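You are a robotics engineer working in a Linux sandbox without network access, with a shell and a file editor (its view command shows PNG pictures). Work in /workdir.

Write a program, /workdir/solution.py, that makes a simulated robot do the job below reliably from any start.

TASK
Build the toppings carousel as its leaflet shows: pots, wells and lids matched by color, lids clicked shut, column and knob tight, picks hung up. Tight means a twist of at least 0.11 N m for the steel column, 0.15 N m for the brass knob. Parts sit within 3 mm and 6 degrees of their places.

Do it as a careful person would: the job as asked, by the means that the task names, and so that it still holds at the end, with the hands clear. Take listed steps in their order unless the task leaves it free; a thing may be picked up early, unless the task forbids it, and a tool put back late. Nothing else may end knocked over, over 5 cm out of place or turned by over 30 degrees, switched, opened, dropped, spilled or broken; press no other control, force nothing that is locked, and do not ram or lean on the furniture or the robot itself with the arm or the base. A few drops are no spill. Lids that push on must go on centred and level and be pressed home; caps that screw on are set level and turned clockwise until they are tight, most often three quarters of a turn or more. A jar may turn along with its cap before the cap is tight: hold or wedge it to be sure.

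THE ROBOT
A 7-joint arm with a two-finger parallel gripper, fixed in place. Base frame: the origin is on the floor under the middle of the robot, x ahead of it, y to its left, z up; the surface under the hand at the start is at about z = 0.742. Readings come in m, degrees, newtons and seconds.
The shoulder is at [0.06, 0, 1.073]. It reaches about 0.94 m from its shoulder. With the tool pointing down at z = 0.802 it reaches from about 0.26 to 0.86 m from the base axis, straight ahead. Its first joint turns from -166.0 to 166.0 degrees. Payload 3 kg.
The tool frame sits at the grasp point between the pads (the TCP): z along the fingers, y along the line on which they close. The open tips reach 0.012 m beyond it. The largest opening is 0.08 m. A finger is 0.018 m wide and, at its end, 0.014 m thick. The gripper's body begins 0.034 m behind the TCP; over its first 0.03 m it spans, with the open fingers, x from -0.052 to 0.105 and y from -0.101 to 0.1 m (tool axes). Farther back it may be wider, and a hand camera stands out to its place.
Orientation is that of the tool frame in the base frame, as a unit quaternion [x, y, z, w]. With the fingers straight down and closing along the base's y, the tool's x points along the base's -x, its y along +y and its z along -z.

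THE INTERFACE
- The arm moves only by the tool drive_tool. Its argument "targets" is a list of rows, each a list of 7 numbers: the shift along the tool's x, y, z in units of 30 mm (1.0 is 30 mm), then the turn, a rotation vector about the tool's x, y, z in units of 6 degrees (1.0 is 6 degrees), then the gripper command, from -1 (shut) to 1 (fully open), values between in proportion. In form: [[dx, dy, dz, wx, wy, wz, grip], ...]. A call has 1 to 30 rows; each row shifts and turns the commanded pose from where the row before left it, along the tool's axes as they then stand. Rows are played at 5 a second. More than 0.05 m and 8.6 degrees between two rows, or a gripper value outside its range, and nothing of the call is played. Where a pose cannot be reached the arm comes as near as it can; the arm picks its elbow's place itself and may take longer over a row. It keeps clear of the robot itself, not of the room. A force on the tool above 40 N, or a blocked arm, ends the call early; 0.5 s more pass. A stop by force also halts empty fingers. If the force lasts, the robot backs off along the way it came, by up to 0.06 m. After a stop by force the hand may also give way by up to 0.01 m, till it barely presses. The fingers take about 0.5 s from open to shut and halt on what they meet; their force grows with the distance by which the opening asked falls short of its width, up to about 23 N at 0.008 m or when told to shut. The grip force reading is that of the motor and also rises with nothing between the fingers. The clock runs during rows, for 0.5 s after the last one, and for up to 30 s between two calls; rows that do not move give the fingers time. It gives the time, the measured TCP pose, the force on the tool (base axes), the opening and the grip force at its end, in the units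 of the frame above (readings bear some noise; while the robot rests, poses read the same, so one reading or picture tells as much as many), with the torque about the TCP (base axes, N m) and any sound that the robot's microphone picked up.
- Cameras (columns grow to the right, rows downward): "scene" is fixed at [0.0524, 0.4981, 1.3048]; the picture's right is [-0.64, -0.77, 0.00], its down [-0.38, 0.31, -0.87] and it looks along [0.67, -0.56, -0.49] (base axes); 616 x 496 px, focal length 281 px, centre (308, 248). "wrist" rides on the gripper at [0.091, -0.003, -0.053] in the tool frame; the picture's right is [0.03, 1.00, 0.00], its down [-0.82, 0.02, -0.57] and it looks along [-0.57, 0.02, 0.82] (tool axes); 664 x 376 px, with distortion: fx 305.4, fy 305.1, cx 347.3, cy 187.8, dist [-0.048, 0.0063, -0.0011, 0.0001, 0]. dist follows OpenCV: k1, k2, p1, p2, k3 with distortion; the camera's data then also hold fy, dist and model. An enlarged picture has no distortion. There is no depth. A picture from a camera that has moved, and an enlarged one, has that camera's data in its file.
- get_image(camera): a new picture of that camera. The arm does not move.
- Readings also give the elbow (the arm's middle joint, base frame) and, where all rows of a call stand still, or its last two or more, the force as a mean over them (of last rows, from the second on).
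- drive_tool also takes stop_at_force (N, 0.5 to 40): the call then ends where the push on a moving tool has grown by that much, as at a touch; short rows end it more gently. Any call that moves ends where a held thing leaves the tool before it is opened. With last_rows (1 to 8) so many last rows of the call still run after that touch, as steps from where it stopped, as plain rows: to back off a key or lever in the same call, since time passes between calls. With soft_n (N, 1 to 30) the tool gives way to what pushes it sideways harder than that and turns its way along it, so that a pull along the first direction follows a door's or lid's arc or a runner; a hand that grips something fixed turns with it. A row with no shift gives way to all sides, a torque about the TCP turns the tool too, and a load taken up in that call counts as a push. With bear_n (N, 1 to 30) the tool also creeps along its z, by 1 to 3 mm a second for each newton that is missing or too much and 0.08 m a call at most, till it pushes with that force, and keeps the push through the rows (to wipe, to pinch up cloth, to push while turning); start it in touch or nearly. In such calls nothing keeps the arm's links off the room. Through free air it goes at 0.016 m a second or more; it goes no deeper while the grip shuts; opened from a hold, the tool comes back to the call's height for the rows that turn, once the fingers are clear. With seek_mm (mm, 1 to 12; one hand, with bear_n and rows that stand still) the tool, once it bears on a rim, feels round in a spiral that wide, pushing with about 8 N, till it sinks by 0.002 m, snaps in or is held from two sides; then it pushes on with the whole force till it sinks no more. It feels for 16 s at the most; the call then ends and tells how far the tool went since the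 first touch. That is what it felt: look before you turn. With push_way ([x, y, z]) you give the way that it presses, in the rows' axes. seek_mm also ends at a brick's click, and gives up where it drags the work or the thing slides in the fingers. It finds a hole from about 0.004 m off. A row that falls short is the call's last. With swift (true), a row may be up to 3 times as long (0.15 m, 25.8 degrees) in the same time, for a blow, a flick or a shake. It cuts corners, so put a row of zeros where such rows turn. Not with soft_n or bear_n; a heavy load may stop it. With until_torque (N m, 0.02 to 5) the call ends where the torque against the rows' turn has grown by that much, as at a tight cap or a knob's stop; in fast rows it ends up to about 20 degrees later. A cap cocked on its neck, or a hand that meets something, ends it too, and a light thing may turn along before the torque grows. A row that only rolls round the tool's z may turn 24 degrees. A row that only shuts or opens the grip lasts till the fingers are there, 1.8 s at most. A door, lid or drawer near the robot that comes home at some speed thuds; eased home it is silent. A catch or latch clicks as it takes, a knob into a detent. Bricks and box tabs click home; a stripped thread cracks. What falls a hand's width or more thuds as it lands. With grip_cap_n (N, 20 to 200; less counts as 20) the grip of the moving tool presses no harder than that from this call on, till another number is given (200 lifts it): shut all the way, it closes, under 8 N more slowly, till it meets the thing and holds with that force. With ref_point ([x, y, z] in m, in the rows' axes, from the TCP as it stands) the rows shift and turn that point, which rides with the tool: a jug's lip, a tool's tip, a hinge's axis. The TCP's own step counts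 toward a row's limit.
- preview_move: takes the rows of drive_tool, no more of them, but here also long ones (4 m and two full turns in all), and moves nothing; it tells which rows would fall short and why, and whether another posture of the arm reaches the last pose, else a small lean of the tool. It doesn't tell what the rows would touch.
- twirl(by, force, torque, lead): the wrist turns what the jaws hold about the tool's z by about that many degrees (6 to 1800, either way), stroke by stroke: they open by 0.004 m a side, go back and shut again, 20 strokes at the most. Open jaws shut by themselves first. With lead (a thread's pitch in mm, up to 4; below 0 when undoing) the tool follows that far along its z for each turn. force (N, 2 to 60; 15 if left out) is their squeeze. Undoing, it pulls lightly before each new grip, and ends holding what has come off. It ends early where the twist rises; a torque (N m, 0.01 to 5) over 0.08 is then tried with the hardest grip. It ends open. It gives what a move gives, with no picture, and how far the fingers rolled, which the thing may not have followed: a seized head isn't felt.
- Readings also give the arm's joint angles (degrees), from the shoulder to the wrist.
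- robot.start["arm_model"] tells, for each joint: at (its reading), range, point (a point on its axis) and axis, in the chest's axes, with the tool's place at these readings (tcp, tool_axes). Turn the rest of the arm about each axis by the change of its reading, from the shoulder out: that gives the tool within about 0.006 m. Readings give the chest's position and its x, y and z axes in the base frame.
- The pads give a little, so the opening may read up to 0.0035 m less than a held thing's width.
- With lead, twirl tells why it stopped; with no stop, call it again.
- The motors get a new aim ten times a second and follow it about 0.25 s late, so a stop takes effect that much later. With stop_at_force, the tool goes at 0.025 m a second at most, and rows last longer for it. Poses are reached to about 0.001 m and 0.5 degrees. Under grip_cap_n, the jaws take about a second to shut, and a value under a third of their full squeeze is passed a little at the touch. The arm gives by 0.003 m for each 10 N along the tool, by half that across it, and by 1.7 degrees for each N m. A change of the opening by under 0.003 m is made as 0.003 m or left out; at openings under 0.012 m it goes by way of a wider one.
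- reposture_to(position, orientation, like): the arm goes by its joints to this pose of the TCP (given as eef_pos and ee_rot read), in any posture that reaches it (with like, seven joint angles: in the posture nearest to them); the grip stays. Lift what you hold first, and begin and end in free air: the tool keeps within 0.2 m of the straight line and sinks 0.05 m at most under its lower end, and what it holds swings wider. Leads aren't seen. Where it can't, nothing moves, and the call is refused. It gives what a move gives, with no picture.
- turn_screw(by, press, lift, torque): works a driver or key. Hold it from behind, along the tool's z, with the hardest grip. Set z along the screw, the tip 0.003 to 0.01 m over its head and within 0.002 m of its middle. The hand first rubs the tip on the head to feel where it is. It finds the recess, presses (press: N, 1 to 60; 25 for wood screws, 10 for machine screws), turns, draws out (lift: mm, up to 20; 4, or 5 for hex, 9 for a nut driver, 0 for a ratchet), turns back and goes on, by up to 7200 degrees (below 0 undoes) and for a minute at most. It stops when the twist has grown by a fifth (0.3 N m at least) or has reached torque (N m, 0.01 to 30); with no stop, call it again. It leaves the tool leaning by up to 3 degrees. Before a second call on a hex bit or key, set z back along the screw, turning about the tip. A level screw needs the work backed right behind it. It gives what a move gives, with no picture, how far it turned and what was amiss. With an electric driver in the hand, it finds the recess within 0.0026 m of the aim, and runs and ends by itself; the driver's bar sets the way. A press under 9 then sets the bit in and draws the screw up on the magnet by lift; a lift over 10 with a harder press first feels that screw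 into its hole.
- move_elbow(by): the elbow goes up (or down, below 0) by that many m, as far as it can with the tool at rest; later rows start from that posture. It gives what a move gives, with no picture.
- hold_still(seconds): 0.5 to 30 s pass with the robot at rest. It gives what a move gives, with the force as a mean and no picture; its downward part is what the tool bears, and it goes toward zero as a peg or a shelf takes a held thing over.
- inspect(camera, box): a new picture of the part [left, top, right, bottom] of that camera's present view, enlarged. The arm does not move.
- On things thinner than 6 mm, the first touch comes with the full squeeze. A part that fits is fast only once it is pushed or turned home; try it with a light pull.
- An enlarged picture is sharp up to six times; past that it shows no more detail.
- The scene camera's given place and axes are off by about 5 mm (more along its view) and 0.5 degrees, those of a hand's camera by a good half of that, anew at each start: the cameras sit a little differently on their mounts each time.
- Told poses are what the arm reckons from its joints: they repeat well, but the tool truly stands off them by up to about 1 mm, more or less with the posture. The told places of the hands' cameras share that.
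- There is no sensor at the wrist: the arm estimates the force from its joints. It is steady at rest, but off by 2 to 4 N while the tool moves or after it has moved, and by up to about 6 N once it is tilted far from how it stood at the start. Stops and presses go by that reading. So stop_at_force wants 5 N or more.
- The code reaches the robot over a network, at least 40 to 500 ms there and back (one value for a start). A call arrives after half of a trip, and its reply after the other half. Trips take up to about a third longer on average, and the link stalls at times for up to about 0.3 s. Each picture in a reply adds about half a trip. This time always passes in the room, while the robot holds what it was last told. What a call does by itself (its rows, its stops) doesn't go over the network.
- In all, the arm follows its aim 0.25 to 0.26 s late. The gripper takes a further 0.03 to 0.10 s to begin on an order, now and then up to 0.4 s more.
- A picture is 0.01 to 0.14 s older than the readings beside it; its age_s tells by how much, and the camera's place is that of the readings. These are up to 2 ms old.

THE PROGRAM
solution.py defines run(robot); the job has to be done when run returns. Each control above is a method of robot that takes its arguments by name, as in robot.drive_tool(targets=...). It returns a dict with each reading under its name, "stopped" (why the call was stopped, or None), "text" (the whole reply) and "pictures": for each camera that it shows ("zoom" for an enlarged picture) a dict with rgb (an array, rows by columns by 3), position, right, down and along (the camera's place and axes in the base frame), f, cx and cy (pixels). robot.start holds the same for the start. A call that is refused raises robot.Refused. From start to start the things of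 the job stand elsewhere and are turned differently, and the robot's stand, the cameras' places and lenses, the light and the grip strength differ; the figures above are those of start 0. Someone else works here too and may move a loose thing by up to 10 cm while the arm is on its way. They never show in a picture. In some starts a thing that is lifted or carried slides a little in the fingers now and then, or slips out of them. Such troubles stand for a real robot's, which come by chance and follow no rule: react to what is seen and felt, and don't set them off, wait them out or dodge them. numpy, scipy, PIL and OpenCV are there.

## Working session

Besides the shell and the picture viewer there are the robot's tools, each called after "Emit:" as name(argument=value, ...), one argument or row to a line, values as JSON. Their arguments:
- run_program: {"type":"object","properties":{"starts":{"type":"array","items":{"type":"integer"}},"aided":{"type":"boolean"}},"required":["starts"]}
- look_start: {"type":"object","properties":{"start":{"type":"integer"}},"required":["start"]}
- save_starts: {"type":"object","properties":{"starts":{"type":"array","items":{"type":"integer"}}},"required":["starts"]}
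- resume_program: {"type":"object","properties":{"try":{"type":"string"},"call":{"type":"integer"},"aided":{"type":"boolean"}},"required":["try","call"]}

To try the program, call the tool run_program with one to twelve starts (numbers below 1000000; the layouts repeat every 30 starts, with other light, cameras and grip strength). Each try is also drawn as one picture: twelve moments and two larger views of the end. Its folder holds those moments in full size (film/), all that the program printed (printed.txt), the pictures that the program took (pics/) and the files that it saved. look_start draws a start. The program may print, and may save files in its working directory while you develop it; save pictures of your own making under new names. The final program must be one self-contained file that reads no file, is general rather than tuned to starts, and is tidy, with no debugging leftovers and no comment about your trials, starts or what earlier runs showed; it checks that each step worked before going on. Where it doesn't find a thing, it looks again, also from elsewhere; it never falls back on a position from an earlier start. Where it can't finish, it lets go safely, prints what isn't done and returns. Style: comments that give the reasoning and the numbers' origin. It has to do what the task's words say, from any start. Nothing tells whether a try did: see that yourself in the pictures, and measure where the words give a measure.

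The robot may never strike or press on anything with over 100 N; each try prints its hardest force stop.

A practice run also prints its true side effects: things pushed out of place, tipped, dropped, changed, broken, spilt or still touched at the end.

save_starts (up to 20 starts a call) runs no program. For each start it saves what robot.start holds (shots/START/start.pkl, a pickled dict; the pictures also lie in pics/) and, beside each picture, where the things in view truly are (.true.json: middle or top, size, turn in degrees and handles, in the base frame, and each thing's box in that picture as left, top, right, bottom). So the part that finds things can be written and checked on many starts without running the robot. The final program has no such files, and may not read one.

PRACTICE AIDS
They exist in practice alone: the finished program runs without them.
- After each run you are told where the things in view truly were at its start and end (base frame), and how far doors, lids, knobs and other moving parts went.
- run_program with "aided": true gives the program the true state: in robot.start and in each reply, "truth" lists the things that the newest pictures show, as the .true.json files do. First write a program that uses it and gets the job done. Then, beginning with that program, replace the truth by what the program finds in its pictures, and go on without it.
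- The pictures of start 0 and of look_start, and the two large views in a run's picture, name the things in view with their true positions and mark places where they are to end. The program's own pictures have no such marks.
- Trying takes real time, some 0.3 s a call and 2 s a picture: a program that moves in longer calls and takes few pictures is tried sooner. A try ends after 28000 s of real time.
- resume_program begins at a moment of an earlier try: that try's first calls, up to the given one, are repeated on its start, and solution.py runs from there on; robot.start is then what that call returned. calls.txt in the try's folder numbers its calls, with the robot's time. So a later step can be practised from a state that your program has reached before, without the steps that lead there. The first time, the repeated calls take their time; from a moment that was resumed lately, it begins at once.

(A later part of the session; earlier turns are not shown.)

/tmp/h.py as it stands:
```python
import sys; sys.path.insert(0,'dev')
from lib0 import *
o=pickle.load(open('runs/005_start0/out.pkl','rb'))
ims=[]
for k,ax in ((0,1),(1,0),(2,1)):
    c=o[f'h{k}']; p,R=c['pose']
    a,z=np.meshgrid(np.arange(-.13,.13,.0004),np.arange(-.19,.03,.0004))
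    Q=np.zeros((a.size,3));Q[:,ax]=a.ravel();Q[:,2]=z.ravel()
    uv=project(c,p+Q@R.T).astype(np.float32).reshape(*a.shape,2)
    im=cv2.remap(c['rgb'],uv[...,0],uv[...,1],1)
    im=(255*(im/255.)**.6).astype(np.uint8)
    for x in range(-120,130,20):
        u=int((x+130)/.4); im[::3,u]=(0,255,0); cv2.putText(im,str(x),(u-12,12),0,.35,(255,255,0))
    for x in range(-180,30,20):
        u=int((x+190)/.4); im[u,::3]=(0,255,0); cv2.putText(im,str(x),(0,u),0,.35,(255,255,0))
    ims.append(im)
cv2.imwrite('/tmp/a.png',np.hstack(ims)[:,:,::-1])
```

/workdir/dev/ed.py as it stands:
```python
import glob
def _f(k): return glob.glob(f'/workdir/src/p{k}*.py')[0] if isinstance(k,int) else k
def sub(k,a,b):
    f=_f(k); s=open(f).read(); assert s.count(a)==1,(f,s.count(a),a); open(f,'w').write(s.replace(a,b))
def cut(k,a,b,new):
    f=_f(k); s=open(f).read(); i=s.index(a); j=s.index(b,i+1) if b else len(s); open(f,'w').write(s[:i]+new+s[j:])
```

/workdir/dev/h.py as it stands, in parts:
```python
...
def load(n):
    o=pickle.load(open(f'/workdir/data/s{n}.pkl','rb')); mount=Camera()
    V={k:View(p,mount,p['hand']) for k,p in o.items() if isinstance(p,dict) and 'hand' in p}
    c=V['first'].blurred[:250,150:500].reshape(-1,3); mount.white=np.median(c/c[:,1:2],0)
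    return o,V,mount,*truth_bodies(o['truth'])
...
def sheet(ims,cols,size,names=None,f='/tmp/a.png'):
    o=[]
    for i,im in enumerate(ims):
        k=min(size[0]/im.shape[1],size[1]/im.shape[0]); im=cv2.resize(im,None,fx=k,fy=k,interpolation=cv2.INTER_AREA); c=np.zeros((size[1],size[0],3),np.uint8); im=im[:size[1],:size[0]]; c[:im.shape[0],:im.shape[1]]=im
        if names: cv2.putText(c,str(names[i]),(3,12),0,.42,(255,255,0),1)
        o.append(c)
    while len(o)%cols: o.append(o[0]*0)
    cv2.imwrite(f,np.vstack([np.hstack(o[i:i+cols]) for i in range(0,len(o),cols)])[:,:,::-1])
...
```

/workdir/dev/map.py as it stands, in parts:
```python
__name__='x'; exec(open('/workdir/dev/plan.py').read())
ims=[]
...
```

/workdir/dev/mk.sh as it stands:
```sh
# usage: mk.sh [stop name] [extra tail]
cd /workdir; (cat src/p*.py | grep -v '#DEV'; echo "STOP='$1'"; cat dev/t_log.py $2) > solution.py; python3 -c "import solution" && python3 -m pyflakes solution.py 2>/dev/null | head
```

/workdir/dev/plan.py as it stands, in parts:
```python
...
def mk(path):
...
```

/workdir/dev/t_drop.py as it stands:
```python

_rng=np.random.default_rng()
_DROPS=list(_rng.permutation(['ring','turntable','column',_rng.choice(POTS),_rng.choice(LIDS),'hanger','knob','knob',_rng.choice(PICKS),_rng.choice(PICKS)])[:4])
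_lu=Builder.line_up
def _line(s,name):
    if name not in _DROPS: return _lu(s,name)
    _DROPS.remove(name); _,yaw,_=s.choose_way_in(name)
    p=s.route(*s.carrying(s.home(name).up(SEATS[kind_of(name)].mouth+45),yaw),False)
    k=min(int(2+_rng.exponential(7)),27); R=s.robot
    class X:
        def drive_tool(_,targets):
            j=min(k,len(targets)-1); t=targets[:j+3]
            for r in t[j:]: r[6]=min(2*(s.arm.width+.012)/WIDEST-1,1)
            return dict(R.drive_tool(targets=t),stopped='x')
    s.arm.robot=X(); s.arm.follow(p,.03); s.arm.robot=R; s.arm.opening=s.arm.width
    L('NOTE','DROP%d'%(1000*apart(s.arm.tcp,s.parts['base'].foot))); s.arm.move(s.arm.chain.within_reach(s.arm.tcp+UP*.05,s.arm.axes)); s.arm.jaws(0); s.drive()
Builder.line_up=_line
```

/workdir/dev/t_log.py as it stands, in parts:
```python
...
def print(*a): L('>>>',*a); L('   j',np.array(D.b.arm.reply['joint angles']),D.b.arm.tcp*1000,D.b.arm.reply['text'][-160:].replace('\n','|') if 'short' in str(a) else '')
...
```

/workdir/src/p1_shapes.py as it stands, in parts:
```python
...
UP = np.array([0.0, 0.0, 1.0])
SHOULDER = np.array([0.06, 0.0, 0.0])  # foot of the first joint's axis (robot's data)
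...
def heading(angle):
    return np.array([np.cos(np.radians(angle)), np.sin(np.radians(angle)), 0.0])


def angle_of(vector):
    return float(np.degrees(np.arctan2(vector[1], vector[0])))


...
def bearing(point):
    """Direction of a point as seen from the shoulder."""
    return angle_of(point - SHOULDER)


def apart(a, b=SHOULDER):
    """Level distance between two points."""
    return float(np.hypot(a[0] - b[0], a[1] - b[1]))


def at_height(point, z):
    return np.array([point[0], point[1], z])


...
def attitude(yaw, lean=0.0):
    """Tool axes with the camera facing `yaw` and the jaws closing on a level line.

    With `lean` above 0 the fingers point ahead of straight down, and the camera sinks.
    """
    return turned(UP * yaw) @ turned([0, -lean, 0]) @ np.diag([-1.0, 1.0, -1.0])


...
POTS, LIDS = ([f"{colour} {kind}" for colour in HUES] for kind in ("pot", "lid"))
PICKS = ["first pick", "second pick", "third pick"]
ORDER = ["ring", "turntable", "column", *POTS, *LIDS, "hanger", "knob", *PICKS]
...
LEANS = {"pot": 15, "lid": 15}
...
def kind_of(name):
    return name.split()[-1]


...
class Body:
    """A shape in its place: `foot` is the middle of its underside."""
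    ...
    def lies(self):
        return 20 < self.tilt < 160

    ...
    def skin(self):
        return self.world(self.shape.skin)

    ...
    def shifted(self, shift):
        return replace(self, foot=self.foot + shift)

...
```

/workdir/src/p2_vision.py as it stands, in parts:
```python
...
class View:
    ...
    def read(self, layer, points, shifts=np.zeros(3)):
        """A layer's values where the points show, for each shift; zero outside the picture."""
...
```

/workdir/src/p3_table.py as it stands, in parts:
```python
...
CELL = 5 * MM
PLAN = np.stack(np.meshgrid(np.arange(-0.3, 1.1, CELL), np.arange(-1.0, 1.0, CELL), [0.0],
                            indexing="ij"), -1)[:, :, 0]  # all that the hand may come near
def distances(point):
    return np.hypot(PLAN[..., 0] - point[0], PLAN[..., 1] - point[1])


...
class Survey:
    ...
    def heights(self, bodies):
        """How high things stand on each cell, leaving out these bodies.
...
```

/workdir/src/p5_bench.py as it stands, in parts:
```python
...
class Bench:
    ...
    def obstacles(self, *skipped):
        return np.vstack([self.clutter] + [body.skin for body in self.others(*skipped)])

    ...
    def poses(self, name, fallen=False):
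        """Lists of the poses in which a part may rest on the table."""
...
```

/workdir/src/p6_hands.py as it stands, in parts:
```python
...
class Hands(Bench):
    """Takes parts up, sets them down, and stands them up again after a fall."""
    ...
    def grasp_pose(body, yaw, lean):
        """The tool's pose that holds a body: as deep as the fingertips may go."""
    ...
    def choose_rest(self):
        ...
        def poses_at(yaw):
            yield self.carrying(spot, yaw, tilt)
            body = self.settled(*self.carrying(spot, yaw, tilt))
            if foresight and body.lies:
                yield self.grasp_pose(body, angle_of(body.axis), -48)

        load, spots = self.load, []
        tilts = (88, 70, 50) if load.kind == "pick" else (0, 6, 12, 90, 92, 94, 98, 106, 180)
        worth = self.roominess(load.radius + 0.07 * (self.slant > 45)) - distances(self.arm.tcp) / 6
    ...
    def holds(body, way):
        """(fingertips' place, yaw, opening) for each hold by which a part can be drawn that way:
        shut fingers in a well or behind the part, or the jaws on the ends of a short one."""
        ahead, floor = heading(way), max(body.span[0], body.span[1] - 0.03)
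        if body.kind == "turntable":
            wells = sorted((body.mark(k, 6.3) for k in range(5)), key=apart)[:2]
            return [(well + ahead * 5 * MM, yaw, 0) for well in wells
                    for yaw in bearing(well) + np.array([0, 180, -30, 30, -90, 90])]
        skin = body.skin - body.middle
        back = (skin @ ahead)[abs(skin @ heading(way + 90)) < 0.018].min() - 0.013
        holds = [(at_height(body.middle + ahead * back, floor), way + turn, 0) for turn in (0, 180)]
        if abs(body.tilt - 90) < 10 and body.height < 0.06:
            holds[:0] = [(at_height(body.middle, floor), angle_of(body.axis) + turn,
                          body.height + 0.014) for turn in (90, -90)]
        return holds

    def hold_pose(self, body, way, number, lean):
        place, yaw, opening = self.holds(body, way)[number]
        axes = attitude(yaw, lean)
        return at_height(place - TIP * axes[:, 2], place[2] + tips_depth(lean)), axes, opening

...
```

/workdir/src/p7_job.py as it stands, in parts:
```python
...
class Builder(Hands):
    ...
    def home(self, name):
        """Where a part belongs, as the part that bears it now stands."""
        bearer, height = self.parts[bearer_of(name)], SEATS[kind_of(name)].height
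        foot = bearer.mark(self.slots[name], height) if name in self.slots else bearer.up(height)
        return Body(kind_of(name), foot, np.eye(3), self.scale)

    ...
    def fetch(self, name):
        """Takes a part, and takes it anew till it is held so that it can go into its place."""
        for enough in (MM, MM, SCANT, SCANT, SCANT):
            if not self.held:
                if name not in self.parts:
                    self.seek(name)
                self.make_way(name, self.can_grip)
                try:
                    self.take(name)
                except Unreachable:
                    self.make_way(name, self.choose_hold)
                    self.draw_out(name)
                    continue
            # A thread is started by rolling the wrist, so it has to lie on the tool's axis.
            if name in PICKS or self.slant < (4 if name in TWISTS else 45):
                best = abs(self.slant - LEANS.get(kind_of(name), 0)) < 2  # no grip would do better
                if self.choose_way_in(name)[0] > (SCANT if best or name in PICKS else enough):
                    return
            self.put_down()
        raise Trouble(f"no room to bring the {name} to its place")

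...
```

```bash
cd /workdir && cat > dev/t_mc.py <<'E'
"""random fallen poses: is there a plan?  usage: t_mc.py seed seconds kinds"""
__name__='x'; exec(open('/workdir/dev/plan.py').read())
rng=np.random.default_rng(int(sys.argv[1])); T=time.time(); res={}; fails=[]
ST={'ring':1,'knob':4,'column':4,'red pot':4,'red lid':9,'hanger':14,'first pick':16}
while time.time()-T<int(sys.argv[2]):
    name=str(rng.choice([n for n in ST if kind_of(n) in sys.argv[3]])); st=ST[name]
    if name=='knob': st=14
    p=str(rng.choice(glob.glob(f'runs/0[2-9]*/state{st}.pkl')))
    try: b=mk(p)
    except Exception: continue
    if name=='column': b.built.remove(name); b.parts[name]=mk(p.replace('state4','state1')).parts[name]
    if name=='knob': b.parts['hanger']=b.home('hanger'); b.built.append('hanger')
    if name not in b.parts: continue
    old=b.parts.pop(name); G=b.poses(name,True)[name in PICKS:]; ob=KDTree(b.obstacles())
    while 1:
        g=G[rng.integers(len(G))]; o=g[rng.integers(len(g))]
        c=old.foot+(b.parts['base'].foot-old.foot)*rng.uniform(0,.5)+np.r_[rng.normal(0,.07,2),0]; o=o.shifted(at_height(c-o.middle,0))
        ij=((o.skin[:,:2]-PLAN[0,0,:2])/CELL+.5).astype(int)
        if ob.query(o.skin)[0].min()>.004 and b.heights[ij[:,0],ij[:,1]].max()<.012 and apart(o.middle,b.parts['base'].foot)>.1 and b.top[ij[:,0],ij[:,1]].all(): break
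    b.parts[name]=o; t=time.time(); ok=1
    b.arm.tcp,b.arm.axes=b.arm.aim=SHOULDER+heading(bearing(c))*.55+UP*1.1,attitude(bearing(c))
    for k in range(2):
        try: b.fetch(name); ok=1; break
        except Trouble as e:
            ok=0; b.log.append('FAIL %s'%e)
            if 'to bring' not in str(e): break
    res.setdefault(name,[]).append(ok); L=[x for x in b.log if x[0]!='!' or 'room' in x and int(x.split(':')[1])<-2]
    if not ok or len(L)>7: print('%d'%len(fails),p[5:-4],name,'t%.0f r%.2f d%.2f %.0fs'%(o.tilt,apart(o.middle),apart(o.middle,b.parts['base'].foot),time.time()-t),';'.join(L).replace(name,'')[:260],flush=True); fails.append((p,name,(o.kind,o.foot,o.axes,o.scale)))
print({k:'%d/%d'%(sum(v),len(v)) for k,v in res.items()}); pickle.dump(fails,open(f'/tmp/fails{sys.argv[1]}.pkl','wb'))
E
export OMP_NUM_THREADS=1 OPENBLAS_NUM_THREADS=1; (python3 dev/t_mc.py 1 400 knob,ring,column > /tmp/o1 2>&1 &) ; python3 dev/t_mc.py 2 400 pot,lid,pick > /tmp/o2 2>&1; sleep 45; cat /tmp/o1 /tmp/o2
```

```text
0 026_start125/state4 column t92 r0.71 d0.12 3s drag None;FAIL no hold
1 023_start102/state14 knob t0 r0.66 d0.11 13s  L30(4) r0.66;put  0; L12(14) r0.68;put  0; L12(14) r0.68;put  0; L12(14) r0.68;put  0; L12(14) r0.68;put  0;FAIL no room to bring the  to its place; L12(14) r0.68;put  0; L12(14) r0.68;put  0; L12(14) r0.68;put  0; L12(14) r0.68;put  0; L12(14) r0.68;put  0;F
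2 023_start96/state14 knob t0 r0.74 d0.12 14s  L12(3) r0.74;put  0; L12(7) r0.71;put  0; L12(7) r0.71;put  0; L12(7) r0.71;put  0; L12(7) r0.71;put  0;FAIL no room to bring the  to its place; L12(7) r0.71;put  0; L12(7) r0.71;put  0; L12(7) r0.71;put  0; L12(7) r0.71;put  0; L12(7) r0.71;put  0;FAIL no ro
3 025_start124/state14 knob t0 r0.71 d0.13 10s  L12(12) r0.71;put  0; L12(14) r0.71;put  0; L12(14) r0.71;put  0; L12(14) r0.71;put  0; L12(14) r0.71;put  0;FAIL no room to bring the  to its place; L12(14) r0.71;put  0; L12(14) r0.71;put  0; L12(14) r0.71;put  0; L12(14) r0.71;put  0; L12(14) r0.71;put  0;
4 030_start144/state14 knob t90 r0.65 d0.15 10s  L-48(7) r0.65;put  0; L12(14) r0.65;put  0; L12(14) r0.65;put  0; L12(14) r0.65;put  0; L12(14) r0.65;put  0;FAIL no room to bring the  to its place; L12(14) r0.65;put  0; L12(14) r0.65;put  0; L12(14) r0.65;put  0; L12(14) r0.65;put  0; L12(14) r0.65;put  0;
5 023_start96/state14 knob t90 r0.82 d0.22 6s drag None;FAIL no hold
{'knob': '31/36', 'column': '26/27', 'ring': '35/35'}
0 025_start121/state16 first pick t88 r0.65 d0.15 5s drag None;FAIL no hold
1 025_start103/state16 first pick t88 r0.78 d0.35 4s drag (220, 1, 12);drag None;FAIL no hold
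2 030_start144/state16 first pick t88 r0.84 d0.47 3s drag None;FAIL no hold
3 025_start121/state16 first pick t88 r0.65 d0.15 4s drag None;FAIL no hold
4 030_start136/state16 first pick t88 r0.63 d0.10 8s drag None;FAIL no hold
5 026_start129/state16 first pick t88 r0.84 d0.51 3s drag None;FAIL no hold
6 025_start121/state16 first pick t88 r0.85 d0.38 3s drag None;FAIL no hold
7 025_start115/state16 first pick t88 r0.81 d0.22 4s drag None;FAIL no hold
{'first pick': '38/46', 'red pot': '45/45', 'red lid': '49/49'}
```

```bash
cd /workdir && python3 - <<'E'
exec(open('/workdir/dev/ed.py').read())
sub(6,'''                yield self.grasp_pose(body, angle_of(body.axis), -48)
''','''                yield self.grasp_pose(body, angle_of(body.axis), -48)
            elif foresight:
                yield self.grasp_pose(body, yaw, LEANS.get(body.kind, 0))
''')
E
cat > dev/t_mcshow.py <<'E'
__name__='x'; exec(open('/workdir/dev/plan.py').read())
ims=[]
for a in sys.argv[1:]:
    s,i=a.split(':'); p,name,o=pickle.load(open(f'/tmp/fails{s}.pkl','rb'))[int(i)]; b=mk(p); b.parts[name]=o=Body(*o); c=o.middle; K=1000
    px=lambda p:(int(160-(p[1]-c[1])*K),int(160-(p[0]-c[0])*K))
    im=np.full((320,320,3),40,np.uint8)
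    for i,j in np.argwhere(((b.heights>.012)|~b.top)&(distances(c)<.3)):
        cv2.circle(im,px(PLAN[i,j]),3,cv2.applyColorMap(np.uint8([[min(255,b.heights[i,j]*1275)]]),cv2.COLORMAP_JET)[0,0,::-1].tolist(),-1)
    for n,q in b.parts.items():
        for p in q.skin: cv2.circle(im,px(p),0,(255,0,255) if n==name else (255,255,255),1)
    ims.append(im)
sheet(ims,5,(320,320),sys.argv[1:])
E
python3 dev/t_mcshow.py 1:0 1:5 2:{0..7}
```

```text
(no output)
```

View /tmp/a.png

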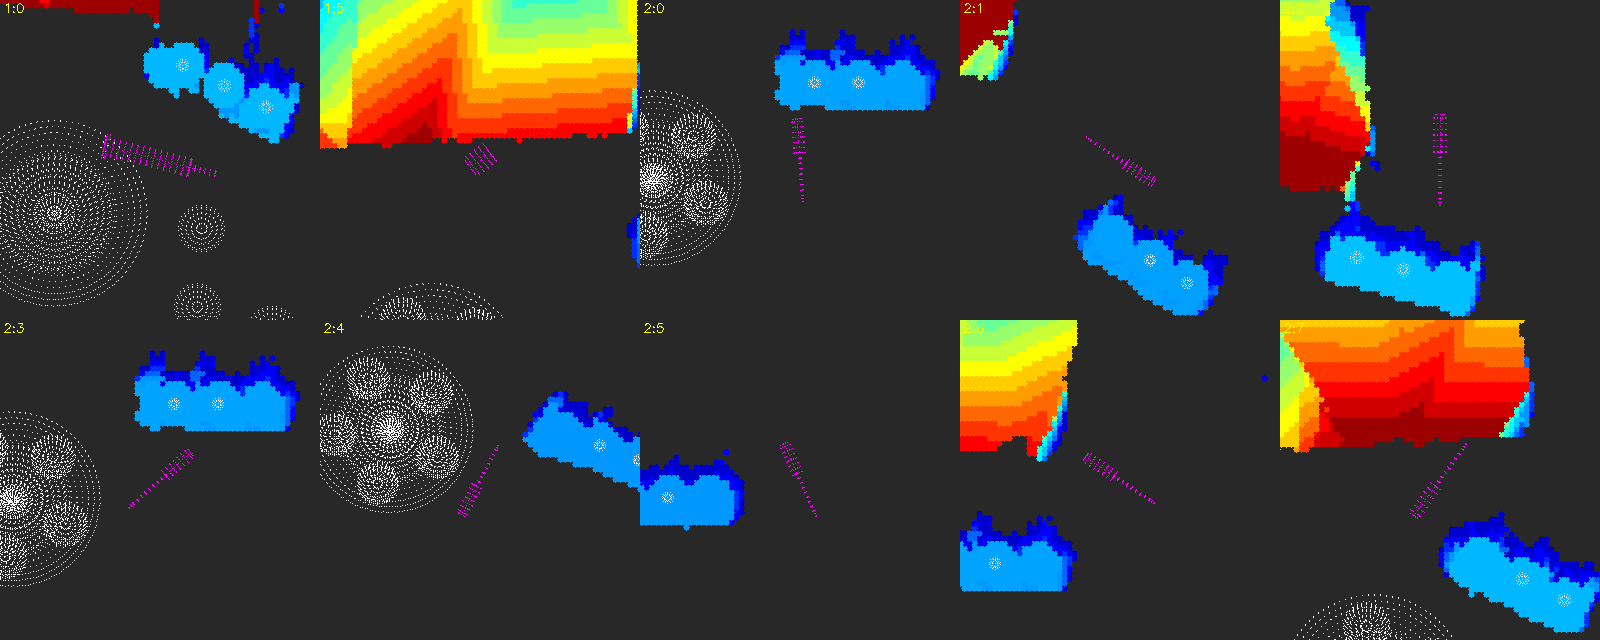

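```bash
cd /workdir && grep -n "elif foresight" src/p6_hands.py && python3 - <<'E'
exec(open('/workdir/dev/ed.py').read())
cut(6,'        if abs(body.tilt - 90) < 10 and body.height < 0.06:','    def hold_pose','''        if abs(body.tilt - 90) < 10:
            pinches = [(body.middle, 90, body.height)]
            if body.height > 0.06:
                pinches = [(body.foot + share * body.height * body.axis, 0, 2 * body.radius)
                           for share in (0.45, 0.92)]
            holds[:0] = [(at_height(place, floor), angle_of(body.axis) + turn + side, width + 0.014)
                         for place, turn, width in pinches for side in (0, 180)]
        return holds

''')
sub(6,'or the jaws on the ends of a short one."""','or a pinch on one that lies."""')
s=open('/workdir/dev/t_drop.py').read()
s=s.replace("['ring','turntable','column',_rng.choice(POTS),_rng.choice(LIDS),'hanger','knob','knob',_rng.choice(PICKS),_rng.choice(PICKS)])[:4]","['ring','ring','turntable','column',_rng.choice(POTS),'knob','knob','knob',_rng.choice(PICKS)])[:2]").replace("exponential(7)","exponential(4)")
open('/workdir/dev/t_drop.py','w').write(s)
open('/workdir/dev/t_far.py','w').write('''
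_cg=Hands.choose_grasp
def _cg2(s,body,*a):
    r=_cg(s,body,*a)
    return (-1.0,0,0) if body.kind=='turntable' and abs(r[2])>22 else r
Hands.choose_grasp=_cg2
''')
E
bash dev/mk.sh "" "dev/t_drop.py dev/t_far.py"; export OMP_NUM_THREADS=1 OPENBLAS_NUM_THREADS=1; (python3 dev/plan.py 030_ > /tmp/o1 2>&1 &); python3 dev/plan.py 025_ | cut -c1-330; sleep 20; cut -c1-330 /tmp/o1
```

```text
192:            elif foresight:
start103 37s put knob 0; turntable L12(14) r0.80; hanger L12(14) r0.30
start109 35s turntable L22(14) r0.85; first pick L12(3) r0.82
start113 41s put blue pot 0; put yellow lid 0; turntable L30(12) r0.87; !reach16/18 ring r0.57 y-8
start114 43s ring L12(10) r0.30; put green pot 0; put knob 0; turntable L12(14) r0.81
start115 42s put red lid 0; !reach0/1 ring r0.47 y10; put green lid 0; put column 0; knob L12(14) r0.80; put knob 0; turntable L-40(11) r0.88; blue lid L22(12) r0.84; purple lid L22(13) r0.86
start116 34s put column 0; put blue lid 0; knob L12(11) r0.81; put knob 0; turntable L12(14) r0.80
start119 41s put blue lid 0; turntable L30(13) r0.88; purple lid L22(12) r0.84
start121 41s put blue lid 0; put column 0; knob L-40(4) r0.76; put knob 0; turntable L12(14) r0.80
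start122 41s 
start124 32s put knob 0; turntable L22(13) r0.84
start128 31s turntable L22(14) r0.85; !reach0/1 ring r0.49 y11
start131 35s put column 0; put yellow lid 0; put hanger 0; turntable L12(14) r0.82
start132 45s put purple pot 0; turntable L22(12) r0.84; !reach0/1 ring r0.51 y-10
start133 40s put knob 0; turntable L12(14) r0.81; hanger L12(14) r0.30
start134 33s put green pot 0; turntable L12(14) r0.81
start135 36s turntable L30(14) r0.86; !reach15/19 ring r0.54 y2; green lid L12(12) r0.40; !reach0/1 blue lid r0.39 y-36; knob L22(3) r0.66; put knob 0
start136 36s put column 0; turntable L22(14) r0.86; purple pot in(1,0)
start137 38s turntable L30(13) r0.87; !reach0/1 blue lid r0.49 y-12; knob L12(6) r0.66; put knob 0
start138 32s put purple lid 0; column L12(12) r0.81; put column 0; !reach0/1 red pot r0.38 y-10; first pick L12(5) r0.82; second pick L12(5) r0.81; third pick L12(5) r0.83
start139 31s turntable L22(14) r0.85; second pick L12(3) r0.82
start140 39s put yellow pot 0; green lid L30(5) r0.87
start141 34s put knob 0; turntable L-40(12) r0.89
start144 33s ring L12(10) r0.30; put green pot 0; put knob 0; turntable L12(14) r0.81
```

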